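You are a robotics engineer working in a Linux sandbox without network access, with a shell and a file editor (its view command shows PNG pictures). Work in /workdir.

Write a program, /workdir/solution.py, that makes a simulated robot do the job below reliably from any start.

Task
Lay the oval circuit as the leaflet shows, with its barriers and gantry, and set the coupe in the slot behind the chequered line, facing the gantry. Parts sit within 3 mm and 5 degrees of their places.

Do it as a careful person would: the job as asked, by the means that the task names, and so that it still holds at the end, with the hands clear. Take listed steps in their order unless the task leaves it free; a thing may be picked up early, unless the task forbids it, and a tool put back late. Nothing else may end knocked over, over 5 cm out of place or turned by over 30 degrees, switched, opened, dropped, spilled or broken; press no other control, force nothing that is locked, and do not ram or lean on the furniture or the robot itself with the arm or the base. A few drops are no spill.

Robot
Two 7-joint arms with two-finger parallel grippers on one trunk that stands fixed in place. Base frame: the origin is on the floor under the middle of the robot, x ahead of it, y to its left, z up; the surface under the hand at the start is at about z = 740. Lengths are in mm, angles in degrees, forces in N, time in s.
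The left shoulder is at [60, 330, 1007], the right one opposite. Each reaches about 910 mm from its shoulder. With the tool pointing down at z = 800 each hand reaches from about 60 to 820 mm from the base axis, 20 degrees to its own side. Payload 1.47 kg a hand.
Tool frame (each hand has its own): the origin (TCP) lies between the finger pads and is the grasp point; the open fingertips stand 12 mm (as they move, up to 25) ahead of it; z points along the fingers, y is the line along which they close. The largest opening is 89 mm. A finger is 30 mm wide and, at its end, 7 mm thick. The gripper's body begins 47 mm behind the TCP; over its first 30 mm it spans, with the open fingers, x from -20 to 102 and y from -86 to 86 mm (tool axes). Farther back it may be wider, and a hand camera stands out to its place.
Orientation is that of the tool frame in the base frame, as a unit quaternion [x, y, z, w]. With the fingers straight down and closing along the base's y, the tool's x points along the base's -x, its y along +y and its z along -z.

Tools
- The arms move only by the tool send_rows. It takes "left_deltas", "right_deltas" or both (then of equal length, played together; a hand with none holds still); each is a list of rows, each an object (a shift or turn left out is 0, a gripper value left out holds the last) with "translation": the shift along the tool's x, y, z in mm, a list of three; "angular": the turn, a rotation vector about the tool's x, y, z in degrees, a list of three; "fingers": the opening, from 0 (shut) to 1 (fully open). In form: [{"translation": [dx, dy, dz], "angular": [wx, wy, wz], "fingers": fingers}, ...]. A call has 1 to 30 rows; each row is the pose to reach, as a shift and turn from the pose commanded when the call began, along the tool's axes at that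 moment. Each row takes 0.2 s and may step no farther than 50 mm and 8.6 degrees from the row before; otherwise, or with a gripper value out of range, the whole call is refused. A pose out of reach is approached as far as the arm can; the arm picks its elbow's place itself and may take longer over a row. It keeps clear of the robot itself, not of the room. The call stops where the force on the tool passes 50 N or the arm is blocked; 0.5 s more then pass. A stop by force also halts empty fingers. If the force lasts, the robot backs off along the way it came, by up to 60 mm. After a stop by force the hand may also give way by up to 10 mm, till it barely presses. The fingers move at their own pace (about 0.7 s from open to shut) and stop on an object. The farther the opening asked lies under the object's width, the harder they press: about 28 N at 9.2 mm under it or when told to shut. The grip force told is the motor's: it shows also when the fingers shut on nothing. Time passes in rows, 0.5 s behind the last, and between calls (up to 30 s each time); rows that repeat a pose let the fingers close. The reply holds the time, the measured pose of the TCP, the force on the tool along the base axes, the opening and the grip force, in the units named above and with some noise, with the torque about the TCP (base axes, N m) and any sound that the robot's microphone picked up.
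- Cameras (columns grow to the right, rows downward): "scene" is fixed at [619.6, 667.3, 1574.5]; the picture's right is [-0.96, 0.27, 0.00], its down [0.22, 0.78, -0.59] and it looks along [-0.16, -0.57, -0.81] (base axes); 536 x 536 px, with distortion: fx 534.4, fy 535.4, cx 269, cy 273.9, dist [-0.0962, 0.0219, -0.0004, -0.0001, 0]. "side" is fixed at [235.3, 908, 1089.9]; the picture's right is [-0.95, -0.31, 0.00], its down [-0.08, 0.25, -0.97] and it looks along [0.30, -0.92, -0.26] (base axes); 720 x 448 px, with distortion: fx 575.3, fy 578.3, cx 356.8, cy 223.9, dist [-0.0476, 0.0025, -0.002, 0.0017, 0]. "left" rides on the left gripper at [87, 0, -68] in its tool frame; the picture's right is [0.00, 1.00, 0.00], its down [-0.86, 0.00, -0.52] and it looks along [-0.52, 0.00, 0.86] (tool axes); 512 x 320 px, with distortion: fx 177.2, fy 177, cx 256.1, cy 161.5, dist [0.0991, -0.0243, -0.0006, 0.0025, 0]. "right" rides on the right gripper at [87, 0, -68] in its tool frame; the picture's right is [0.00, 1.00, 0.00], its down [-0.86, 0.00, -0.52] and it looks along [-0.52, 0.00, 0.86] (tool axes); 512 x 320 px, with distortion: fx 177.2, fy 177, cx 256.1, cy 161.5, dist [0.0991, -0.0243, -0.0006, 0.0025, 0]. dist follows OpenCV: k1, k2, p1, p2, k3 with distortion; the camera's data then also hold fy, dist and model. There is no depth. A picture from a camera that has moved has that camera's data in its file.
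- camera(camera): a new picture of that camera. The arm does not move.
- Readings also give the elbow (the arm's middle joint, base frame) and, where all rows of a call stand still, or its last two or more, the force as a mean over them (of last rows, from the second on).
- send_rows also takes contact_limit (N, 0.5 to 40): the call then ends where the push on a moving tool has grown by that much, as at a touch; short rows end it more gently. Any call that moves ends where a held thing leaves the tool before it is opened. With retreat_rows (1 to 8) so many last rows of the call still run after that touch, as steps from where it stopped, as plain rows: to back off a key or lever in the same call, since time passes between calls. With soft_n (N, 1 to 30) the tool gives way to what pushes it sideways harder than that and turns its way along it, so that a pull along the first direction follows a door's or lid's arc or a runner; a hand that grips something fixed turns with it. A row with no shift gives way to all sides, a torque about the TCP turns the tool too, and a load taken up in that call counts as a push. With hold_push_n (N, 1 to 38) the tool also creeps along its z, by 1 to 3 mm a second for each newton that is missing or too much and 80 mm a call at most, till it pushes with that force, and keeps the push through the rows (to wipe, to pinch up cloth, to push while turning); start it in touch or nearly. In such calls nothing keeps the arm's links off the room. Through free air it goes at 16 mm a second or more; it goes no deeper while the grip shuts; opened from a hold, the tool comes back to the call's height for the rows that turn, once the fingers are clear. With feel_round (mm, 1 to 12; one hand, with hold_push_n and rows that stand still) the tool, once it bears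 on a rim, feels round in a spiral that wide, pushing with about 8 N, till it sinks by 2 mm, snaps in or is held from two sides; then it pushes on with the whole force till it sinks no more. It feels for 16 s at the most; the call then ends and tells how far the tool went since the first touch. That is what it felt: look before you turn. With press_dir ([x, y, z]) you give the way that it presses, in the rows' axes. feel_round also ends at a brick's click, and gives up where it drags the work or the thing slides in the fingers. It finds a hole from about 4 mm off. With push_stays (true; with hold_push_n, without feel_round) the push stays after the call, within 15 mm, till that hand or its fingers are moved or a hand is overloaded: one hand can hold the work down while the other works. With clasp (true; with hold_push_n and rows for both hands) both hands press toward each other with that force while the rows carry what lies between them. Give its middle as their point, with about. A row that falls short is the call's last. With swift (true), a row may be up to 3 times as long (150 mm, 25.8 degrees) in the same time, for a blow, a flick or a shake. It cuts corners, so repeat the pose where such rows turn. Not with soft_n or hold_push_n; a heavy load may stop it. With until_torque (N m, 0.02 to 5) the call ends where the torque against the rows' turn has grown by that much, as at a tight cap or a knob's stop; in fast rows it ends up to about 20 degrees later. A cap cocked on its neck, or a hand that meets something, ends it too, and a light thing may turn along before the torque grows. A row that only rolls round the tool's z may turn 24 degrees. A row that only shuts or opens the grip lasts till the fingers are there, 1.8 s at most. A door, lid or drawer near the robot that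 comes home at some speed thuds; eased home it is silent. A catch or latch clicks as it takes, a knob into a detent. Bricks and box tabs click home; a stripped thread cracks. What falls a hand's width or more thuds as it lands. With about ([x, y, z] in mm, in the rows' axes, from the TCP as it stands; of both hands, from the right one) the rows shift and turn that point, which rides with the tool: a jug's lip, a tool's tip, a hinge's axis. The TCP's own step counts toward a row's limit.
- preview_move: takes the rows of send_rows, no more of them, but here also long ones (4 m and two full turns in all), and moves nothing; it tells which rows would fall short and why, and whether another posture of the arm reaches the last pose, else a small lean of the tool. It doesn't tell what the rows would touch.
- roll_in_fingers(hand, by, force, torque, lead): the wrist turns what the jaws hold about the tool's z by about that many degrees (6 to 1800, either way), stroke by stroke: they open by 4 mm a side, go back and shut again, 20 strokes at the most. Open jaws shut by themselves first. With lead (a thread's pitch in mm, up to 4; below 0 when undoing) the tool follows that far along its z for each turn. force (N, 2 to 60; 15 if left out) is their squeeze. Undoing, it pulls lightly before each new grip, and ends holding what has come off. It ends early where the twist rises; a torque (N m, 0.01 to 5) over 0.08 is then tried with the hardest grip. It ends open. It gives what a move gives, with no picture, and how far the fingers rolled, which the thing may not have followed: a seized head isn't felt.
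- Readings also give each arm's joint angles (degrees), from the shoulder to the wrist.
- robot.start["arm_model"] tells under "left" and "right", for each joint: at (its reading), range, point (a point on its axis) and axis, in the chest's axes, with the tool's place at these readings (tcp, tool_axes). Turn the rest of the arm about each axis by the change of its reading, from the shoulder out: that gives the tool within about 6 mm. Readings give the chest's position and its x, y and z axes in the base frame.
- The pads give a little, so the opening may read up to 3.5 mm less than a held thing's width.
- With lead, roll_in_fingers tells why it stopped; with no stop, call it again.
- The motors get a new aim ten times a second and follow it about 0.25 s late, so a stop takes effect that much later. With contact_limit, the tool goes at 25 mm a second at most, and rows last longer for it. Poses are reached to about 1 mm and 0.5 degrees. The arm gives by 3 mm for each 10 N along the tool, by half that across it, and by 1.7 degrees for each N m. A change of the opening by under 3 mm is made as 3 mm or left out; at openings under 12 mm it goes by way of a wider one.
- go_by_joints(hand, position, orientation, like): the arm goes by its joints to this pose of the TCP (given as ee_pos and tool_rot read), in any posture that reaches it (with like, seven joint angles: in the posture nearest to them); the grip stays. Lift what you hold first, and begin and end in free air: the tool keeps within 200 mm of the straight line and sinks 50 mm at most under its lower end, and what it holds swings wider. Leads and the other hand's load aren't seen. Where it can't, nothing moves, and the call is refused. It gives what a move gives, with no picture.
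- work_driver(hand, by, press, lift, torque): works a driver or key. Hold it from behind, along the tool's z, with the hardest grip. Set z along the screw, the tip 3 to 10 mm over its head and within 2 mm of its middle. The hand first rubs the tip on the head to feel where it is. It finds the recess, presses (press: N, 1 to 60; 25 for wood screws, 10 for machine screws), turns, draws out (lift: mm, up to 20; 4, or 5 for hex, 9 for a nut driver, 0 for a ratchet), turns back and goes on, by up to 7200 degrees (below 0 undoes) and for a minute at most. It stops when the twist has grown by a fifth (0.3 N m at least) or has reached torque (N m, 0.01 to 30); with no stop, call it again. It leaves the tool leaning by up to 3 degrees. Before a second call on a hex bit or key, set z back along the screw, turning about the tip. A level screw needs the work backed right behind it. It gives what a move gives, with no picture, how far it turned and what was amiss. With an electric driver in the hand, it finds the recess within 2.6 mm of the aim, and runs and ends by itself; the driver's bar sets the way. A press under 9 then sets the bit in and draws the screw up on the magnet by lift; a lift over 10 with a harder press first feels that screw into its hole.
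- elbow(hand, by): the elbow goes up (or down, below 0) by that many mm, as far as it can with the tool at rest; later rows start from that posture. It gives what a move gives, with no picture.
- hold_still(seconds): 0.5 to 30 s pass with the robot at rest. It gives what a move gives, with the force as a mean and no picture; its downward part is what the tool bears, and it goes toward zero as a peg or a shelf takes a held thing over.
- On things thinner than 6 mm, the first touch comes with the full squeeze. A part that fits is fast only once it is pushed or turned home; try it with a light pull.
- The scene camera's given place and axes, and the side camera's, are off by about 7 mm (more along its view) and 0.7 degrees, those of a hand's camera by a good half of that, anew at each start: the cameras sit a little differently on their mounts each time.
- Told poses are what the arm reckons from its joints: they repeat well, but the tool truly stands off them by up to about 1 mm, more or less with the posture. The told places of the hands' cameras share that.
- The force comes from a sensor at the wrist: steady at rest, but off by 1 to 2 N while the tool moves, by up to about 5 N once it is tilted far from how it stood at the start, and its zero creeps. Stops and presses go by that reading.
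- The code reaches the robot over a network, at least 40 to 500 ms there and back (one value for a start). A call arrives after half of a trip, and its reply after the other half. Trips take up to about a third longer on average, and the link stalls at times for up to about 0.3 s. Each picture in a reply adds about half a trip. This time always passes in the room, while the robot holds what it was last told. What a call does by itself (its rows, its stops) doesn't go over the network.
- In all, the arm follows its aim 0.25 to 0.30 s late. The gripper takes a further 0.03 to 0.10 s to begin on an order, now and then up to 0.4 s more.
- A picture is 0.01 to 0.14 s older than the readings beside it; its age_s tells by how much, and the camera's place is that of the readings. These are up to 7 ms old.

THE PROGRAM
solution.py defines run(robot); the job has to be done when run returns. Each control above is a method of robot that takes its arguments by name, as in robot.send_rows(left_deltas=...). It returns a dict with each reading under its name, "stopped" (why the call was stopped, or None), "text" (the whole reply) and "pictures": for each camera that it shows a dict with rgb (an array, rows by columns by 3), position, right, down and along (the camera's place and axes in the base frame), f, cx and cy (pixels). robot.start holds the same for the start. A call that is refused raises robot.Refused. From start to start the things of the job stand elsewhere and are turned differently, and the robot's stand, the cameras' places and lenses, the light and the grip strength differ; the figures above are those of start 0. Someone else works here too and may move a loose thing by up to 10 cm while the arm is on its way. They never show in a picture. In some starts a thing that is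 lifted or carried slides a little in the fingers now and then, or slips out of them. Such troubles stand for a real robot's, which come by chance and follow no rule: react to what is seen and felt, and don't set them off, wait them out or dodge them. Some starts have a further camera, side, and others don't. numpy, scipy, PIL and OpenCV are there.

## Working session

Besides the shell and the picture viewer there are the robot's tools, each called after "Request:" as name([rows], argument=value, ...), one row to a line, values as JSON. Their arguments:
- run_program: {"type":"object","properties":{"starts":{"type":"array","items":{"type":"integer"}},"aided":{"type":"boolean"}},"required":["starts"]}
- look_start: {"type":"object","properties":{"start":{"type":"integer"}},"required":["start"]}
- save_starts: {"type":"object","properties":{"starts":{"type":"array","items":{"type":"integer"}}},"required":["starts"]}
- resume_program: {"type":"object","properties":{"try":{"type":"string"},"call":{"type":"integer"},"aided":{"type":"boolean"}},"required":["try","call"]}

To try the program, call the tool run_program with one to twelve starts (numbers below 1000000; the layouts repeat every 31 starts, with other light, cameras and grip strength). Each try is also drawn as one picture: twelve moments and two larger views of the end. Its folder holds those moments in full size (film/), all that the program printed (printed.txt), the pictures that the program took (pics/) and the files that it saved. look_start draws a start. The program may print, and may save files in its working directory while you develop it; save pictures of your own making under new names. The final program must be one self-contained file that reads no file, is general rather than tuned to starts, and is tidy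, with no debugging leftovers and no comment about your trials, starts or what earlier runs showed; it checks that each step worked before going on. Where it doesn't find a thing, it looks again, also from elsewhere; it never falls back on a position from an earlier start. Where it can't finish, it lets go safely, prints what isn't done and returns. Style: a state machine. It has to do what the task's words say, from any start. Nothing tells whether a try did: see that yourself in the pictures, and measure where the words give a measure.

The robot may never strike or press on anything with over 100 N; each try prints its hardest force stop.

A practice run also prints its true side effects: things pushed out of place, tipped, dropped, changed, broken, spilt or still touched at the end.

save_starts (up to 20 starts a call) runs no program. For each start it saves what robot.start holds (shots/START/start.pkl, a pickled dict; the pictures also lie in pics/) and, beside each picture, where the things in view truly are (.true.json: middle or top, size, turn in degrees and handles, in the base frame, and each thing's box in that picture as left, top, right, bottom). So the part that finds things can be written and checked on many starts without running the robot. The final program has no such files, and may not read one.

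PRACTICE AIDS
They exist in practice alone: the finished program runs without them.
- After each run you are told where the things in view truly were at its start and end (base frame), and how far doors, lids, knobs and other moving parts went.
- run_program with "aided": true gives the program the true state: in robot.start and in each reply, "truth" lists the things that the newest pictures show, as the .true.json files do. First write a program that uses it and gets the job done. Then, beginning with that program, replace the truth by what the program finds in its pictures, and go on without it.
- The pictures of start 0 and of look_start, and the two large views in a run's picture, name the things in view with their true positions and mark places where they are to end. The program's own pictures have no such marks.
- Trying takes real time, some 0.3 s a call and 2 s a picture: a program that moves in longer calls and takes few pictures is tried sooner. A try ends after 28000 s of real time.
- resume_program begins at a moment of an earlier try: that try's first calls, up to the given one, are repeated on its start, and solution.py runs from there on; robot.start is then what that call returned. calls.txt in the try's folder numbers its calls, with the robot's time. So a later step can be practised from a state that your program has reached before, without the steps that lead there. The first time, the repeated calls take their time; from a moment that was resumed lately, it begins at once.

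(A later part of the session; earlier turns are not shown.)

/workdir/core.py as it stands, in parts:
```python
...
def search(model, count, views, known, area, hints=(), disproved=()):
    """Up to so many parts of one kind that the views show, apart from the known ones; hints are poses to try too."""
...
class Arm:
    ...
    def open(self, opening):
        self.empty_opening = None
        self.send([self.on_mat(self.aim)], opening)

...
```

Request:
run_program(starts=[237,238,239,240,241,242,243,244,245,246,247,248], aided=false)

```text
start 237: the program ran to its end; ended at 655 s after 376 calls; force stops 0; side effects: none; picture: runs/028_start237/film.png
truly, at the start (base frame, mm): curved track piece middle [345.0, -208.0, 755.0], turned -69.0 degrees; crash barrier middle [631.0, -115.0, 754.0], turned -90.0 degrees; curved track piece middle [361.0, 68.0, 755.0], turned 104.0 degrees; crash barrier middle [631.0, 265.0, 754.0], turned -90.0 degrees; curved track piece middle [471.0, -241.0, 755.0], turned -90.0 degrees; crash barrier middle [644.0, -290.0, 753.0], turned 140.0 degrees; curved track piece middle [402.0, 447.0, 755.0], turned -175.0 degrees; crash barrier middle [644.0, 451.0, 754.0], turned -153.0 degrees; short track piece middle [359.0, 290.0, 751.0], turned -149.0 degrees; short track piece middle [543.0, -103.0, 751.0], turned -148.0 degrees; start gantry middle [565.0, 440.0, 774.0], turned 0.0 degrees; racing coupe middle [565.0, -291.0, 759.0], turned -90.0 degrees; circuit work board middle [490.0, 75.0, 745.0], turned -90.0 degrees; terminal track middle [582.0, 75.0, 758.0], turned -90.0 degrees; circuit leaflet middle [789.0, 84.0, 873.0], turned -93.0 degrees
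truly, at the end (base frame, mm): curved track piece middle [428.0, -44.0, 755.0], turned -45.0 degrees; crash barrier middle [556.0, -64.0, 764.0], turned 45.0 degrees; curved track piece middle [534.0, -42.0, 755.0], turned 45.0 degrees; crash barrier middle [556.0, 215.0, 764.0], turned 135.0 degrees; curved track piece middle [427.0, 193.0, 755.0], turned -135.0 degrees; crash barrier middle [406.0, 215.0, 764.0], turned -135.0 degrees; curved track piece middle [533.0, 194.0, 755.0], turned 135.0 degrees; crash barrier middle [406.0, -65.0, 764.0], turned -45.0 degrees; short track piece middle [395.0, 107.0, 751.0], turned -90.0 degrees; short track piece middle [395.0, 42.0, 751.0], turned -90.0 degrees; start gantry middle [565.0, 29.0, 784.0], turned -90.0 degrees; racing coupe middle [566.0, 88.0, 764.0], turned -90.0 degrees
The circuit is laid and the coupe is in its slot.

start 238: the program ran to its end; ended at 673 s after 344 calls; force stops 0; side effects: none; picture: runs/028_start238/film.png
truly, at the start (base frame, mm): curved track piece middle [475.0, -241.0, 755.0], turned -90.0 degrees; crash barrier middle [731.0, -115.0, 754.0], turned -90.0 degrees; curved track piece middle [443.0, 472.0, 755.0], turned 98.0 degrees; crash barrier middle [730.0, 265.0, 754.0], turned -90.0 degrees; curved track piece middle [522.0, -32.0, 755.0], turned -74.0 degrees; crash barrier middle [731.0, -260.0, 754.0], turned -90.0 degrees; curved track piece middle [485.0, 272.0, 755.0], turned -54.0 degrees; crash barrier middle [730.0, 410.0, 754.0], turned -90.0 degrees; short track piece middle [645.0, 342.0, 751.0], turned -7.0 degrees; short track piece middle [565.0, -277.0, 751.0], turned 100.0 degrees; start gantry middle [665.0, 440.0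, 774.0], turned 0.0 degrees; racing coupe middle [665.0, -291.0, 759.0], turned -90.0 degrees; circuit work board middle [590.0, 75.0, 745.0], turned -90.0 degrees; terminal track middle [682.0, 75.0, 758.0], turned -90.0 degrees
truly, at the end (base frame, mm): curved track piece middle [529.0, -45.0, 755.0], turned -44.0 degrees; crash barrier middle [506.0, 214.0, 764.0], turned -135.0 degrees; curved track piece middle [527.0, 192.0, 755.0], turned -135.0 degrees; crash barrier middle [655.0, 215.0, 764.0], turned 136.0 degrees; curved track piece middle [635.0, -42.0, 755.0], turned 45.0 degrees; crash barrier middle [656.0, -64.0, 764.0], turned 46.0 degrees; curved track piece middle [633.0, 194.0, 755.0], turned 135.0 degrees; crash barrier middle [507.0, -66.0, 764.0], turned -45.0 degrees; short track piece middle [495.0, 107.0, 751.0], turned -90.0 degrees; short track piece middle [495.0, 41.0, 751.0], turned 90.0 degrees; start gantry middle [666.0, 29.0, 784.0], turned -90.0 degrees; racing coupe middle [665.0, 88.0, 764.0], turned -90.0 degrees
A short straight slipped out of the fingers.
The circuit is laid and the coupe is in its slot.

start 239: the program ran to its end; ended at 605 s after 394 calls; force stops 0; side effects: none; picture: runs/028_start239/film.png
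truly, at the start (base frame, mm): curved track piece middle [563.0, -482.0, 755.0], turned 92.0 degrees; crash barrier middle [731.0, -265.0, 754.0], turned -90.0 degrees; curved track piece middle [475.0, 239.0, 755.0], turned -90.0 degrees; crash barrier middle [730.0, 115.0, 754.0], turned -90.0 degrees; curved track piece middle [520.0, -151.0, 755.0], turned 53.0 degrees; crash barrier middle [731.0, -410.0, 754.0], turned -90.0 degrees; curved track piece middle [571.0, 239.0, 755.0], turned -90.0 degrees; crash barrier middle [730.0, 260.0, 754.0], turned -90.0 degrees; short track piece middle [555.0, 91.0, 751.0], turned 15.0 degrees; short track piece middle [667.0, -269.0, 751.0], turned 72.0 degrees; start gantry middle [677.0, 248.0, 774.0], turned 175.0 degrees; racing coupe middle [665.0, -441.0, 759.0], turned -90.0 degrees; circuit work board middle [590.0, -75.0, 745.0], turned -90.0 degrees; terminal track middle [682.0, -75.0, 758.0], turned -90.0 degrees
truly, at the end (base frame, mm): curved track piece middle [528.0, -195.0, 755.0], turned -44.0 degrees; crash barrier middle [656.0, -215.0, 764.0], turned 45.0 degrees; curved track piece middle [526.0, 42.0, 755.0], turned -135.0 degrees; crash barrier middle [655.0, 65.0, 764.0], turned 135.0 degrees; curved track piece middle [634.0, -192.0, 755.0], turned 45.0 degrees; crash barrier middle [506.0, -216.0, 764.0], turned -44.0 degrees; curved track piece middle [633.0, 44.0, 755.0], turned 135.0 degrees; crash barrier middle [505.0, 65.0, 764.0], turned -135.0 degrees; short track piece middle [495.0, -43.0, 751.0], turned 90.0 degrees; short track piece middle [495.0, -108.0, 751.0], turned -90.0 degrees; start gantry middle [665.0, -121.0, 784.0], turned 90.0 degrees; racing coupe middle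 [665.0, -62.0, 764.0], turned -90.0 degrees; circuit work board middle [590.0, -75.0, 745.0], turned -90.0 degrees
A short straight slipped out of the fingers.
A curve slipped out of the fingers.
A short straight slipped out of the fingers.
The circuit is laid and the coupe is in its slot.

start 240: the program ran to its end; ended at 601 s after 359 calls; force stops 0; side effects: none; picture: runs/028_start240/film.png
truly, at the start (base frame, mm): curved track piece middle [504.0, -464.0, 755.0], turned 82.0 degrees; crash barrier middle [781.0, -265.0, 754.0], turned -90.0 degrees; curved track piece middle [525.0, 239.0, 755.0], turned -90.0 degrees; crash barrier middle [762.0, 182.0, 754.0], turned 102.0 degrees; curved track piece middle [529.0, -179.0, 755.0], turned 78.0 degrees; crash barrier middle [781.0, -410.0, 754.0], turned -90.0 degrees; curved track piece middle [621.0, 239.0, 755.0], turned -90.0 degrees; crash barrier middle [783.0, 314.0, 754.0], turned 36.0 degrees; short track piece middle [586.0, 59.0, 751.0], turned 149.0 degrees; short track piece middle [688.0, -341.0, 751.0], turned -103.0 degrees; start gantry middle [715.0, 290.0, 774.0], turned 0.0 degrees; racing coupe middle [715.0, -441.0, 759.0], turned -90.0 degrees; circuit work board middle [640.0, -75.0, 745.0], turned -90.0 degrees
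truly, at the end (base frame, mm): curved track piece middle [578.0, -194.0, 755.0], turned -45.0 degrees; crash barrier middle [706.0, -215.0, 764.0], turned 45.0 degrees; curved track piece middle [577.0, 43.0, 755.0], turned -135.0 degrees; crash barrier middle [706.0, 65.0, 764.0], turned 135.0 degrees; curved track piece middle [685.0, -193.0, 755.0], turned 45.0 degrees; crash barrier middle [557.0, -215.0, 764.0], turned -45.0 degrees; curved track piece middle [683.0, 44.0, 755.0], turned 135.0 degrees; crash barrier middle [556.0, 65.0, 764.0], turned -135.0 degrees; short track piece middle [546.0, -42.0, 751.0], turned -90.0 degrees; short track piece middle [546.0, -107.0, 751.0], turned -90.0 degrees; start gantry middle [716.0, -120.0, 784.0], turned 90.0 degrees; racing coupe middle [715.0, -62.0, 764.0], turned -89.0 degrees
The circuit is laid and the coupe is in its slot.

start 241: the program ran to its end; ended at 834 s after 491 calls; force stops 0; side effects: none; picture: runs/028_start241/film.png
truly, at the start (base frame, mm): curved track piece middle [569.0, -283.0, 755.0], turned 49.0 degrees; crash barrier middle [782.0, -138.0, 754.0], turned -87.0 degrees; curved track piece middle [554.0, 487.0, 755.0], turned 117.0 degrees; crash barrier middle [780.0, 265.0, 754.0], turned -90.0 degrees; curved track piece middle [545.0, -25.0, 755.0], turned -111.0 degrees; crash barrier middle [781.0, -260.0, 754.0], turned -90.0 degrees; curved track piece middle [589.0, 145.0, 755.0], turned -2.0 degrees; crash barrier middle [778.0, 421.0, 754.0], turned -79.0 degrees; short track piece middle [694.0, 238.0, 751.0], turned -159.0 degrees; short track piece middle [715.0, -180.0, 751.0], turned -90.0 degrees; start gantry middle [704.0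, 401.0, 774.0], turned 101.0 degrees; racing coupe middle [715.0, -291.0, 759.0], turned -90.0 degrees; circuit work board middle [640.0, 75.0, 745.0], turned -90.0 degrees; terminal track middle [732.0, 75.0, 758.0], turned -90.0 degrees
truly, at the end (base frame, mm): curved track piece middle [578.0, -43.0, 755.0], turned -45.0 degrees; crash barrier middle [556.0, -64.0, 764.0], turned -45.0 degrees; curved track piece middle [576.0, 193.0, 755.0], turned -135.0 degrees; crash barrier middle [705.0, 215.0, 764.0], turned 135.0 degrees; curved track piece middle [684.0, -42.0, 755.0], turned 45.0 degrees; crash barrier middle [705.0, -64.0, 764.0], turned 45.0 degrees; curved track piece middle [683.0, 194.0, 755.0], turned 135.0 degrees; crash barrier middle [556.0, 216.0, 764.0], turned -135.0 degrees; short track piece middle [545.0, 108.0, 751.0], turned 90.0 degrees; short track piece middle [545.0, 43.0, 751.0], turned -90.0 degrees; start gantry middle [715.0, 29.0, 784.0], turned 90.0 degrees; racing coupe middle [714.0, 88.0, 764.0], turned -89.0 degrees
Setback with a short straight: it did not go in
A short straight slipped out of the fingers.
A gantry slipped out of the fingers.
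The circuit is laid and the coupe is in its slot.

start 242: the program ran to its end; ended at 577 s after 353 calls; force stops 0; side effects: none; picture: runs/028_start242/film.png
truly, at the start (base frame, mm): curved track piece middle [395.0, -149.0, 755.0], turned -76.0 degrees; crash barrier middle [631.0, -215.0, 754.0], turned -90.0 degrees; curved track piece middle [338.0, 322.0, 755.0], turned -100.0 degrees; crash barrier middle [630.0, 165.0, 754.0], turned -90.0 degrees; curved track piece middle [471.0, -341.0, 755.0], turned -90.0 degrees; crash barrier middle [640.0, -407.0, 754.0], turned 18.0 degrees; curved track piece middle [471.0, 289.0, 755.0], turned -90.0 degrees; crash barrier middle [609.0, 334.0, 754.0], turned 104.0 degrees; short track piece middle [397.0, 25.0, 751.0], turned 52.0 degrees; short track piece middle [571.0, -155.0, 751.0], turned -91.0 degrees; start gantry middle [551.0, 326.0, 774.0], turned -10.0 degrees; racing coupe middle [565.0, -391.0, 759.0], turned -90.0 degrees; circuit work board middle [490.0, -25.0, 745.0], turned -90.0 degrees; terminal track middle [582.0, -25.0, 758.0], turned -90.0 degrees; circuit leaflet middle [795.0, -30.0, 873.0], turned -83.0 degrees
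truly, at the end (base frame, mm): curved track piece middle [534.0, -142.0, 755.0], turned 45.0 degrees; crash barrier middle [406.0, -165.0, 764.0], turned -44.0 degrees; curved track piece middle [426.0, 93.0, 755.0], turned -135.0 degrees; crash barrier middle [405.0, 115.0, 764.0], turned -135.0 degrees; curved track piece middle [428.0, -144.0, 755.0], turned -44.0 degrees; crash barrier middle [556.0, -164.0, 764.0], turned 45.0 degrees; curved track piece middle [533.0, 95.0, 755.0], turned 135.0 degrees; crash barrier middle [555.0, 116.0, 764.0], turned 134.0 degrees; short track piece middle [396.0, 8.0, 751.0], turned -90.0 degrees; short track piece middle [395.0, -57.0, 751.0], turned -90.0 degrees; start gantry middle [565.0, -71.0, 784.0], turned -90.0 degrees; racing coupe middle [565.0, -12.0, 764.0], turned -90.0 degrees; circuit work board middle [490.0, -25.0, 745.0], turned -90.0 degrees
The circuit is laid and the coupe is in its slot.

start 243: the program ran to its end; ended at 683 s after 437 calls; force stops 0; side effects: none; picture: runs/028_start243/film.png
truly, at the start (base frame, mm): curved track piece middle [445.0, 6.0, 755.0], turned 78.0 degrees; crash barrier middle [731.0, -65.0, 754.0], turned -90.0 degrees; curved track piece middle [485.0, 244.0, 755.0], turned -2.0 degrees; crash barrier middle [730.0, 315.0, 754.0], turned -90.0 degrees; curved track piece middle [511.0, -303.0, 755.0], turned 95.0 degrees; crash barrier middle [731.0, -210.0, 754.0], turned -90.0 degrees; curved track piece middle [505.0, 395.0, 755.0], turned 57.0 degrees; crash barrier middle [730.0, 460.0, 754.0], turned -90.0 degrees; short track piece middle [660.0, 296.0, 751.0], turned -73.0 degrees; short track piece middle [553.0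, 55.0, 751.0], turned 93.0 degrees; start gantry middle [675.0, 411.0, 774.0], turned -177.0 degrees; racing coupe middle [651.0, -221.0, 759.0], turned 89.0 degrees; circuit work board middle [590.0, 125.0, 745.0], turned -90.0 degrees; terminal track middle [682.0, 125.0, 758.0], turned -90.0 degrees
truly, at the end (base frame, mm): curved track piece middle [633.0, 8.0, 755.0], turned 45.0 degrees; crash barrier middle [506.0, 264.0, 764.0], turned -134.0 degrees; curved track piece middle [633.0, 244.0, 755.0], turned 135.0 degrees; crash barrier middle [656.0, 265.0, 764.0], turned 135.0 degrees; curved track piece middle [527.0, 6.0, 755.0], turned -45.0 degrees; crash barrier middle [655.0, -14.0, 764.0], turned 45.0 degrees; curved track piece middle [527.0, 242.0, 755.0], turned -134.0 degrees; crash barrier middle [505.0, -15.0, 764.0], turned -45.0 degrees; short track piece middle [495.0, 92.0, 751.0], turned 90.0 degrees; short track piece middle [496.0, 157.0, 751.0], turned 90.0 degrees; start gantry middle [665.0, 79.0, 784.0], turned -90.0 degrees; racing coupe middle [665.0, 137.0, 764.0], turned -90.0 degrees
Setback with a curve: the fingers did not get hold of it
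Setback with a curve: it did not go in
The circuit is laid and the coupe is in its slot.

start 244: the program ran to its end; ended at 586 s after 366 calls; force stops 0; side effects: none; picture: runs/028_start244/film.png
truly, at the start (base frame, mm): curved track piece middle [442.0, -109.0, 755.0], turned -116.0 degrees; crash barrier middle [731.0, -215.0, 754.0], turned -90.0 degrees; curved track piece middle [475.0, 289.0, 755.0], turned -90.0 degrees; crash barrier middle [730.0, 165.0, 754.0], turned -90.0 degrees; curved track piece middle [491.0, -348.0, 755.0], turned 49.0 degrees; crash barrier middle [731.0, -360.0, 754.0], turned -90.0 degrees; curved track piece middle [571.0, 289.0, 755.0], turned -90.0 degrees; crash barrier middle [730.0, 310.0, 754.0], turned -90.0 degrees; short track piece middle [540.0, 127.0, 751.0], turned 116.0 degrees; short track piece middle [653.0, -225.0, 751.0], turned 91.0 degrees; start gantry middle [694.0, 332.0, 774.0], turned -171.0 degrees; racing coupe middle [658.0, -375.0, 759.0], turned -175.0 degrees; circuit work board middle [590.0, -25.0, 745.0], turned -90.0 degrees; terminal track middle [682.0, -25.0, 758.0], turned -90.0 degrees
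truly, at the end (base frame, mm): curved track piece middle [634.0, -142.0, 755.0], turned 45.0 degrees; crash barrier middle [655.0, -164.0, 764.0], turned 45.0 degrees; curved track piece middle [527.0, 93.0, 755.0], turned -135.0 degrees; crash barrier middle [655.0, 115.0, 764.0], turned 135.0 degrees; curved track piece middle [528.0, -143.0, 755.0], turned -45.0 degrees; crash barrier middle [505.0, -164.0, 764.0], turned -45.0 degrees; curved track piece middle [633.0, 94.0, 755.0], turned 135.0 degrees; crash barrier middle [506.0, 115.0, 764.0], turned -135.0 degrees; short track piece middle [496.0, 8.0, 751.0], turned 90.0 degrees; short track piece middle [496.0, -57.0, 751.0], turned -90.0 degrees; start gantry middle [665.0, -70.0, 784.0], turned 90.0 degrees; racing coupe middle [665.0, -12.0, 764.0], turned -90.0 degrees
The circuit is laid and the coupe is in its slot.

start 245: the program ran to its end; ended at 576 s after 347 calls; force stops 0; side effects: none; picture: runs/028_start245/film.png
truly, at the start (base frame, mm): curved track piece middle [477.0, -389.0, 755.0], turned 76.0 degrees; crash barrier middle [731.0, -165.0, 754.0], turned -90.0 degrees; curved track piece middle [475.0, 339.0, 755.0], turned -90.0 degrees; crash barrier middle [730.0, 215.0, 754.0], turned -90.0 degrees; curved track piece middle [508.0, -28.0, 755.0], turned -27.0 degrees; crash barrier middle [751.0, -299.0, 753.0], turned -39.0 degrees; curved track piece middle [618.0, 173.0, 755.0], turned -9.0 degrees; crash barrier middle [730.0, 360.0, 754.0], turned -90.0 degrees; short track piece middle [449.0, 122.0, 751.0], turned -77.0 degrees; short track piece middle [623.0, -218.0, 751.0], turned 68.0 degrees; start gantry middle [665.0, 390.0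, 774.0], turned 0.0 degrees; racing coupe middle [665.0, -341.0, 759.0], turned -90.0 degrees; red tape gun middle [648.0, 842.0, 769.0], turned 2.0 degrees; circuit work board middle [590.0, 25.0, 745.0], turned -90.0 degrees
truly, at the end (base frame, mm): curved track piece middle [528.0, -94.0, 755.0], turned -45.0 degrees; crash barrier middle [655.0, -114.0, 764.0], turned 45.0 degrees; curved track piece middle [526.0, 143.0, 755.0], turned -134.0 degrees; crash barrier middle [655.0, 165.0, 764.0], turned 135.0 degrees; curved track piece middle [634.0, -92.0, 755.0], turned 45.0 degrees; crash barrier middle [505.0, 165.0, 764.0], turned -134.0 degrees; curved track piece middle [633.0, 144.0, 755.0], turned 135.0 degrees; crash barrier middle [506.0, -116.0, 764.0], turned -45.0 degrees; short track piece middle [496.0, 57.0, 751.0], turned 90.0 degrees; short track piece middle [496.0, -8.0, 751.0], turned 90.0 degrees; start gantry middle [665.0, -20.0, 784.0], turned -90.0 degrees; racing coupe middle [664.0, 37.0, 764.0], turned -90.0 degrees
The circuit is laid and the coupe is in its slot.

start 246: the program ran to its end; ended at 866 s after 449 calls; force stops 0; side effects: none; picture: runs/028_start246/film.png
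truly, at the start (base frame, mm): curved track piece middle [452.0, -236.0, 755.0], turned 135.0 degrees; crash barrier middle [681.0, -65.0, 754.0], turned -90.0 degrees; curved track piece middle [442.0, 392.0, 755.0], turned -11.0 degrees; crash barrier middle [680.0, 315.0, 754.0], turned -90.0 degrees; curved track piece middle [422.0, -2.0, 755.0], turned 88.0 degrees; crash barrier middle [681.0, -210.0, 754.0], turned -90.0 degrees; curved track piece middle [443.0, 263.0, 755.0], turned -175.0 degrees; crash barrier middle [696.0, 483.0, 753.0], turned 19.0 degrees; short track piece middle [528.0, 524.0, 751.0], turned -174.0 degrees; short track piece middle [508.0, 67.0, 751.0], turned -79.0 degrees; start gantry middle [615.0, 490.0, 774.0], turned 0.0 degrees; racing coupe middle [613.0, -259.0, 759.0], turned -96.0 degrees; circuit work board middle [540.0, 125.0, 745.0], turned -90.0 degrees; terminal track middle [632.0, 125.0, 758.0], turned -90.0 degrees
truly, at the end (base frame, mm): curved track piece middle [476.0, 243.0, 755.0], turned -135.0 degrees; crash barrier middle [456.0, -15.0, 764.0], turned -45.0 degrees; curved track piece middle [478.0, 7.0, 755.0], turned -45.0 degrees; crash barrier middle [605.0, 265.0, 764.0], turned 135.0 degrees; curved track piece middle [584.0, 7.0, 755.0], turned 45.0 degrees; crash barrier middle [605.0, -15.0, 764.0], turned 45.0 degrees; curved track piece middle [583.0, 244.0, 755.0], turned 135.0 degrees; crash barrier middle [455.0, 265.0, 764.0], turned -135.0 degrees; short track piece middle [445.0, 93.0, 751.0], turned 90.0 degrees; short track piece middle [445.0, 158.0, 751.0], turned -90.0 degrees; start gantry middle [615.0, 80.0, 784.0], turned -90.0 degrees; racing coupe middle [615.0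, 139.0, 764.0], turned -90.0 degrees
A curve slipped out of the fingers.
A short straight slipped out of the fingers.
A short straight slipped out of the fingers.
Setback with a coupe: it does not sit in its place
The circuit is laid and the coupe is in its slot.

start 247: the program ran to its end; ended at 746 s after 384 calls; force stops 0; side effects: none; picture: runs/028_start247/film.png
truly, at the start (base frame, mm): curved track piece middle [408.0, -172.0, 755.0], turned 87.0 degrees; crash barrier middle [681.0, -115.0, 754.0], turned -90.0 degrees; curved track piece middle [473.0, 193.0, 755.0], turned 130.0 degrees; crash barrier middle [681.0, 265.0, 754.0], turned -90.0 degrees; curved track piece middle [521.0, -241.0, 755.0], turned -90.0 degrees; crash barrier middle [681.0, -260.0, 754.0], turned -90.0 degrees; curved track piece middle [434.0, 501.0, 755.0], turned 91.0 degrees; crash barrier middle [687.0, 478.0, 754.0], turned 111.0 degrees; short track piece middle [604.0, 272.0, 751.0], turned -85.0 degrees; short track piece middle [494.0, -7.0, 751.0], turned 57.0 degrees; start gantry middle [598.0, 457.0, 774.0], turned 0.0 degrees; racing coupe middle [616.0, -228.0, 757.0], turned 22.0 degrees; circuit work board middle [540.0, 75.0, 745.0], turned -90.0 degrees; terminal track middle [632.0, 75.0, 758.0], turned -90.0 degrees; circuit leaflet middle [820.0, -18.0, 873.0], turned -92.0 degrees
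truly, at the end (base frame, mm): curved track piece middle [476.0, 192.0, 755.0], turned -135.0 degrees; crash barrier middle [456.0, -65.0, 764.0], turned -45.0 degrees; curved track piece middle [585.0, -42.0, 755.0], turned 45.0 degrees; crash barrier middle [605.0, 215.0, 764.0], turned 135.0 degrees; curved track piece middle [478.0, -44.0, 755.0], turned -45.0 degrees; crash barrier middle [606.0, -65.0, 764.0], turned 45.0 degrees; curved track piece middle [583.0, 194.0, 755.0], turned 135.0 degrees; crash barrier middle [456.0, 215.0, 764.0], turned -135.0 degrees; short track piece middle [445.0, 42.0, 751.0], turned -90.0 degrees; short track piece middle [445.0, 107.0, 751.0], turned -90.0 degrees; start gantry middle [616.0, 28.0, 784.0], turned 90.0 degrees; racing coupe middle [616.0, 88.0, 764.0], turned -90.0 degrees
A barrier slipped out of the fingers.
The circuit is laid and the coupe is in its slot.

start 248: the program ran to its end; ended at 675 s after 386 calls; force stops 0; side effects: none; picture: runs/028_start248/film.png
truly, at the start (base frame, mm): curved track piece middle [425.0, -291.0, 755.0], turned -90.0 degrees; crash barrier middle [681.0, -165.0, 754.0], turned -90.0 degrees; curved track piece middle [390.0, 299.0, 755.0], turned 94.0 degrees; crash barrier middle [680.0, 215.0, 754.0], turned -90.0 degrees; curved track piece middle [521.0, -291.0, 755.0], turned -90.0 degrees; crash barrier middle [695.0, -318.0, 753.0], turned 170.0 degrees; curved track piece middle [521.0, 339.0, 755.0], turned -90.0 degrees; crash barrier middle [680.0, 360.0, 754.0], turned -90.0 degrees; short track piece middle [453.0, 152.0, 751.0], turned 112.0 degrees; short track piece middle [427.0, -110.0, 751.0], turned -50.0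 degrees; start gantry middle [615.0, 390.0, 774.0], turned 0.0 degrees; racing coupe middle [615.0, -341.0, 759.0], turned -90.0 degrees; circuit work board middle [540.0, 25.0, 745.0], turned -90.0 degrees; terminal track middle [632.0, 25.0, 758.0], turned -90.0 degrees
truly, at the end (base frame, mm): curved track piece middle [477.0, -94.0, 755.0], turned -44.0 degrees; crash barrier middle [605.0, -114.0, 764.0], turned 45.0 degrees; curved track piece middle [583.0, 144.0, 755.0], turned 135.0 degrees; crash barrier middle [606.0, 165.0, 764.0], turned 135.0 degrees; curved track piece middle [584.0, -92.0, 755.0], turned 45.0 degrees; crash barrier middle [456.0, 165.0, 764.0], turned -135.0 degrees; curved track piece middle [477.0, 143.0, 755.0], turned -135.0 degrees; crash barrier middle [455.0, -116.0, 764.0], turned -44.0 degrees; short track piece middle [445.0, 57.0, 751.0], turned -90.0 degrees; short track piece middle [445.0, -8.0, 751.0], turned -90.0 degrees; start gantry middle [615.0, -20.0, 784.0], turned -90.0 degrees; racing coupe middle [615.0, 37.0, 764.0], turned -90.0 degrees
Setback with a coupe: it did not go in
The circuit is laid and the coupe is in its slot.
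```

```bash
cd /workdir; ls runs/028_start237; cat > chk.py <<'E'
import re,sys,glob,numpy as np
ideal={'curved track piece':[(44.3,-118.1,755,45),(43.1,119.3,755,135),(-63.1,-119.3,755,-45),(-64.3,118.1,755,-135)],
'short track piece':[(-95,32.5,751,90),(-95,-32.5,751,90)],
'crash barrier':[(65.1,-140.1,764,45),(65.1,140.1,764,135),(-85.1,-140.1,764,-45),(-85.1,140.1,764,-135)],
'start gantry':[(75,-46,784,90)],'racing coupe':[(75,12.8,764,-90)]}
txt=open(sys.argv[1]).read()
for blk in re.split(r'\n(?=start \d+:)',txt):
    m=re.match(r'start (\d+)',blk)
    if not m: continue
    s=re.search(r'at the start.*',blk).group(0); e=re.search(r'at the end.*',blk).group(0)
    P=lambda t:[(n.strip(),np.array(eval(p)),float(a)) for n,p,a in re.findall(r'[:;] ([a-z ]+) middle (\[.*?\]), turned (\S+)',t)]
    b=[p for n,p,a in P(s) if 'board' in n][0]
    worst=(0,''); wa=0; used=set()
    for n,p,a in P(e):
        if n not in ideal: continue
        k=min(range(len(ideal[n])),key=lambda k:np.linalg.norm(p[:2]-b[:2]-ideal[n][k][:2])); I=ideal[n][k]; used.add((n,k))
        d=np.linalg.norm(np.r_[p[:2]-b[:2]-I[:2],p[2]-I[2]]); per=180 if n in('short track piece','start gantry') else 360
        wa=max(wa,abs((a-I[3]+per/2)%per-per/2)); worst=max(worst,(round(d,1),n))
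    print(m.group(1),len(used),worst,wa)
E
grep -rl "truly, at the end" runs/028_start237 | head
```

```text
calls.txt
film
film.png
pics
printed.txt
solution.py
```

View /workdir/runs/028_start246/film.png

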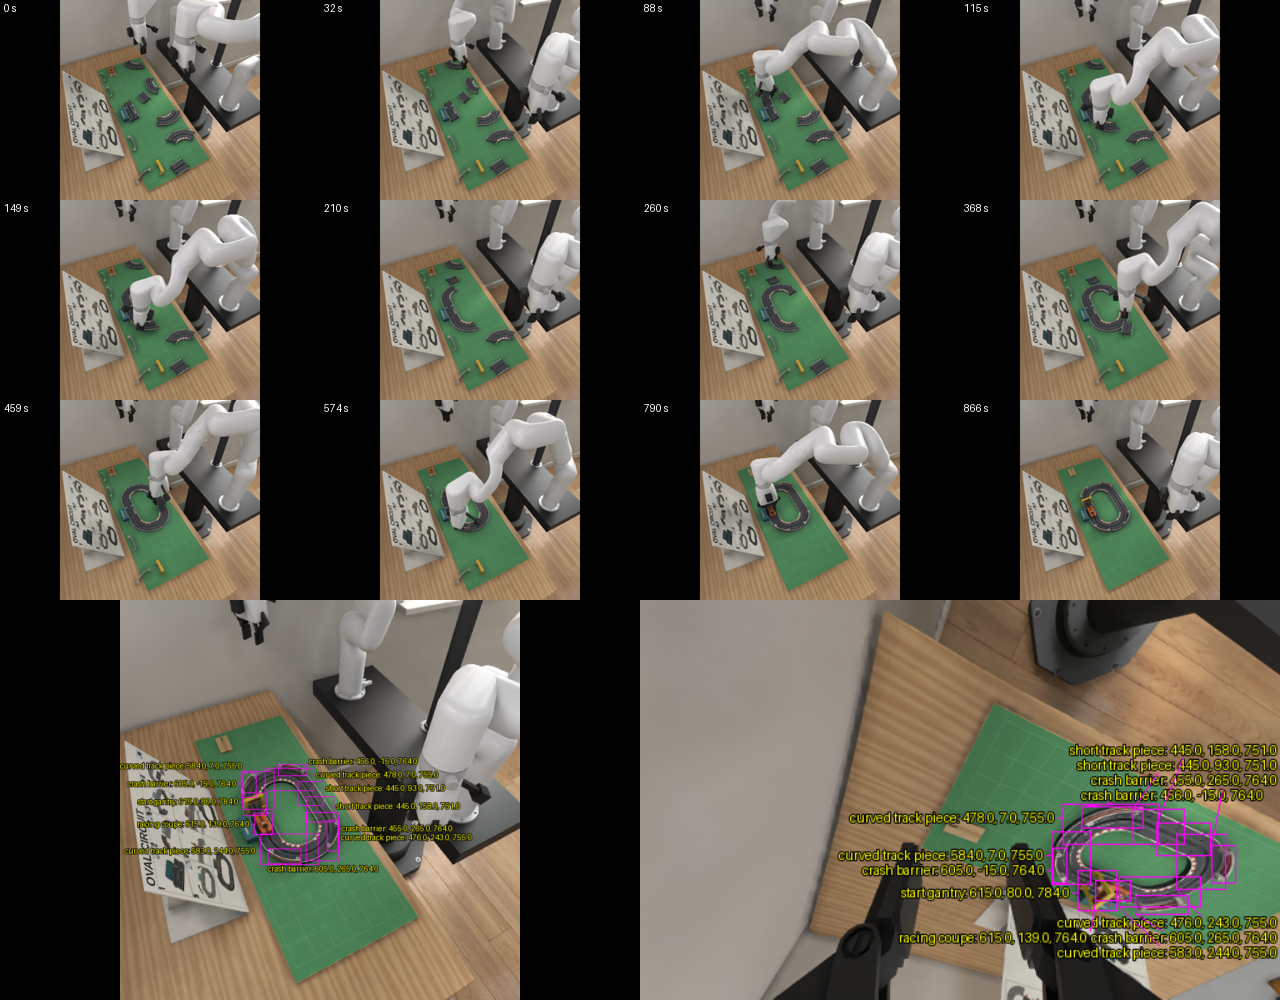

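```bash
cd /workdir; cat > chk2.py <<'E'
import numpy as np,sys
I={'c':[(44.3,-118.1,755,45),(43.1,119.3,755,135),(-63.1,-119.3,755,-45),(-64.3,118.1,755,-135)],
's':[(-95,32.5,751,90),(-95,-32.5,751,90)],
'b':[(65.1,-140.1,764,45),(65.1,140.1,764,135),(-85.1,-140.1,764,-45),(-85.1,140.1,764,-135)],
'g':[(75,-46,784,90)],'r':[(75,12.8,764,-90)]}
for line in open(sys.argv[1]):
    h,*ps=line.strip().split(';'); n,bx,by=map(float,h.split()); w=(0,''); wa=0; used=set()
    for k,p in zip('cbcbcbcbssgr',ps):
        x,y,z,a=map(float,p.split()); q=np.array([x-bx,y-by,z])
        j=min(range(len(I[k])),key=lambda j:np.linalg.norm(q-I[k][j][:3])); used.add((k,j))
        per=180 if k in 'sg' else 360
        w=max(w,(round(float(np.linalg.norm(q-I[k][j][:3])),1),k)); wa=max(wa,abs((a-I[k][j][3]+per/2)%per-per/2))
    print(int(n),'places filled',len(used),'worst mm',w,'worst deg',wa)
E
cat > e28.txt <<'E'
237 490 75;428 -44 755 -45;556 -64 764 45;534 -42 755 45;556 215 764 135;427 193 755 -135;406 215 764 -135;533 194 755 135;406 -65 764 -45;395 107 751 -90;395 42 751 -90;565 29 784 -90;566 88 764 -90
238 590 75;529 -45 755 -44;506 214 764 -135;527 192 755 -135;655 215 764 136;635 -42 755 45;656 -64 764 46;633 194 755 135;507 -66 764 -45;495 107 751 -90;495 41 751 90;666 29 784 -90;665 88 764 -90
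239 590 -75;528 -195 755 -44;656 -215 764 45;526 42 755 -135;655 65 764 135;634 -192 755 45;506 -216 764 -44;633 44 755 135;505 65 764 -135;495 -43 751 90;495 -108 751 -90;665 -121 784 90;665 -62 764 -90
240 640 -75;578 -194 755 -45;706 -215 764 45;577 43 755 -135;706 65 764 135;685 -193 755 45;557 -215 764 -45;683 44 755 135;556 65 764 -135;546 -42 751 -90;546 -107 751 -90;716 -120 784 90;715 -62 764 -89
241 640 75;578 -43 755 -45;556 -64 764 -45;576 193 755 -135;705 215 764 135;684 -42 755 45;705 -64 764 45;683 194 755 135;556 216 764 -135;545 108 751 90;545 43 751 -90;715 29 784 90;714 88 764 -89
242 490 -25;534 -142 755 45;406 -165 764 -44;426 93 755 -135;405 115 764 -135;428 -144 755 -44;556 -164 764 45;533 95 755 135;555 116 764 134;396 8 751 -90;395 -57 751 -90;565 -71 784 -90;565 -12 764 -90
243 590 125;633 8 755 45;506 264 764 -134;633 244 755 135;656 265 764 135;527 6 755 -45;655 -14 764 45;527 242 755 -134;505 -15 764 -45;495 92 751 90;496 157 751 90;665 79 784 -90;665 137 764 -90
244 590 -25;634 -142 755 45;655 -164 764 45;527 93 755 -135;655 115 764 135;528 -143 755 -45;505 -164 764 -45;633 94 755 135;506 115 764 -135;496 8 751 90;496 -57 751 -90;665 -70 784 90;665 -12 764 -90
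245 590 25;528 -94 755 -45;655 -114 764 45;526 143 755 -134;655 165 764 135;634 -92 755 45;505 165 764 -134;633 144 755 135;506 -116 764 -45;496 57 751 90;496 -8 751 90;665 -20 784 -90;664 37 764 -90
246 540 125;476 243 755 -135;456 -15 764 -45;478 7 755 -45;605 265 764 135;584 7 755 45;605 -15 764 45;583 244 755 135;455 265 764 -135;445 93 751 90;445 158 751 -90;615 80 784 -90;615 139 764 -90
247 540 75;476 192 755 -135;456 -65 764 -45;585 -42 755 45;605 215 764 135;478 -44 755 -45;606 -65 764 45;583 194 755 135;456 215 764 -135;445 42 751 -90;445 107 751 -90;616 28 784 90;616 88 764 -90
248 540 25;477 -94 755 -44;605 -114 764 45;583 144 755 135;606 165 764 135;584 -92 755 45;456 165 764 -135;477 143 755 -135;455 -116 764 -44;445 57 751 -90;445 -8 751 -90;615 -20 784 -90;615 37 764 -90
E
python chk2.py e28.txt; cmp solution.py runs/028_start248/solution.py && echo same
```

```text
237 places filled 12 worst mm (1.4, 'b') worst deg 0
238 places filled 12 worst mm (2.3, 'b') worst deg 1.0
239 places filled 12 worst mm (1.4, 'b') worst deg 1.0
240 places filled 12 worst mm (2.1, 'b') worst deg 1.0
241 places filled 12 worst mm (1.7, 'c') worst deg 1.0
242 places filled 12 worst mm (1.4, 'b') worst deg 1.0
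243 places filled 12 worst mm (1.7, 'c') worst deg 1.0
244 places filled 12 worst mm (1.7, 'c') worst deg 0
245 places filled 12 worst mm (1.4, 'b') worst deg 1.0
246 places filled 12 worst mm (1.7, 'c') worst deg 0
247 places filled 12 worst mm (1.4, 'g') worst deg 0
248 places filled 12 worst mm (1.3, 'c') worst deg 1.0
same
```

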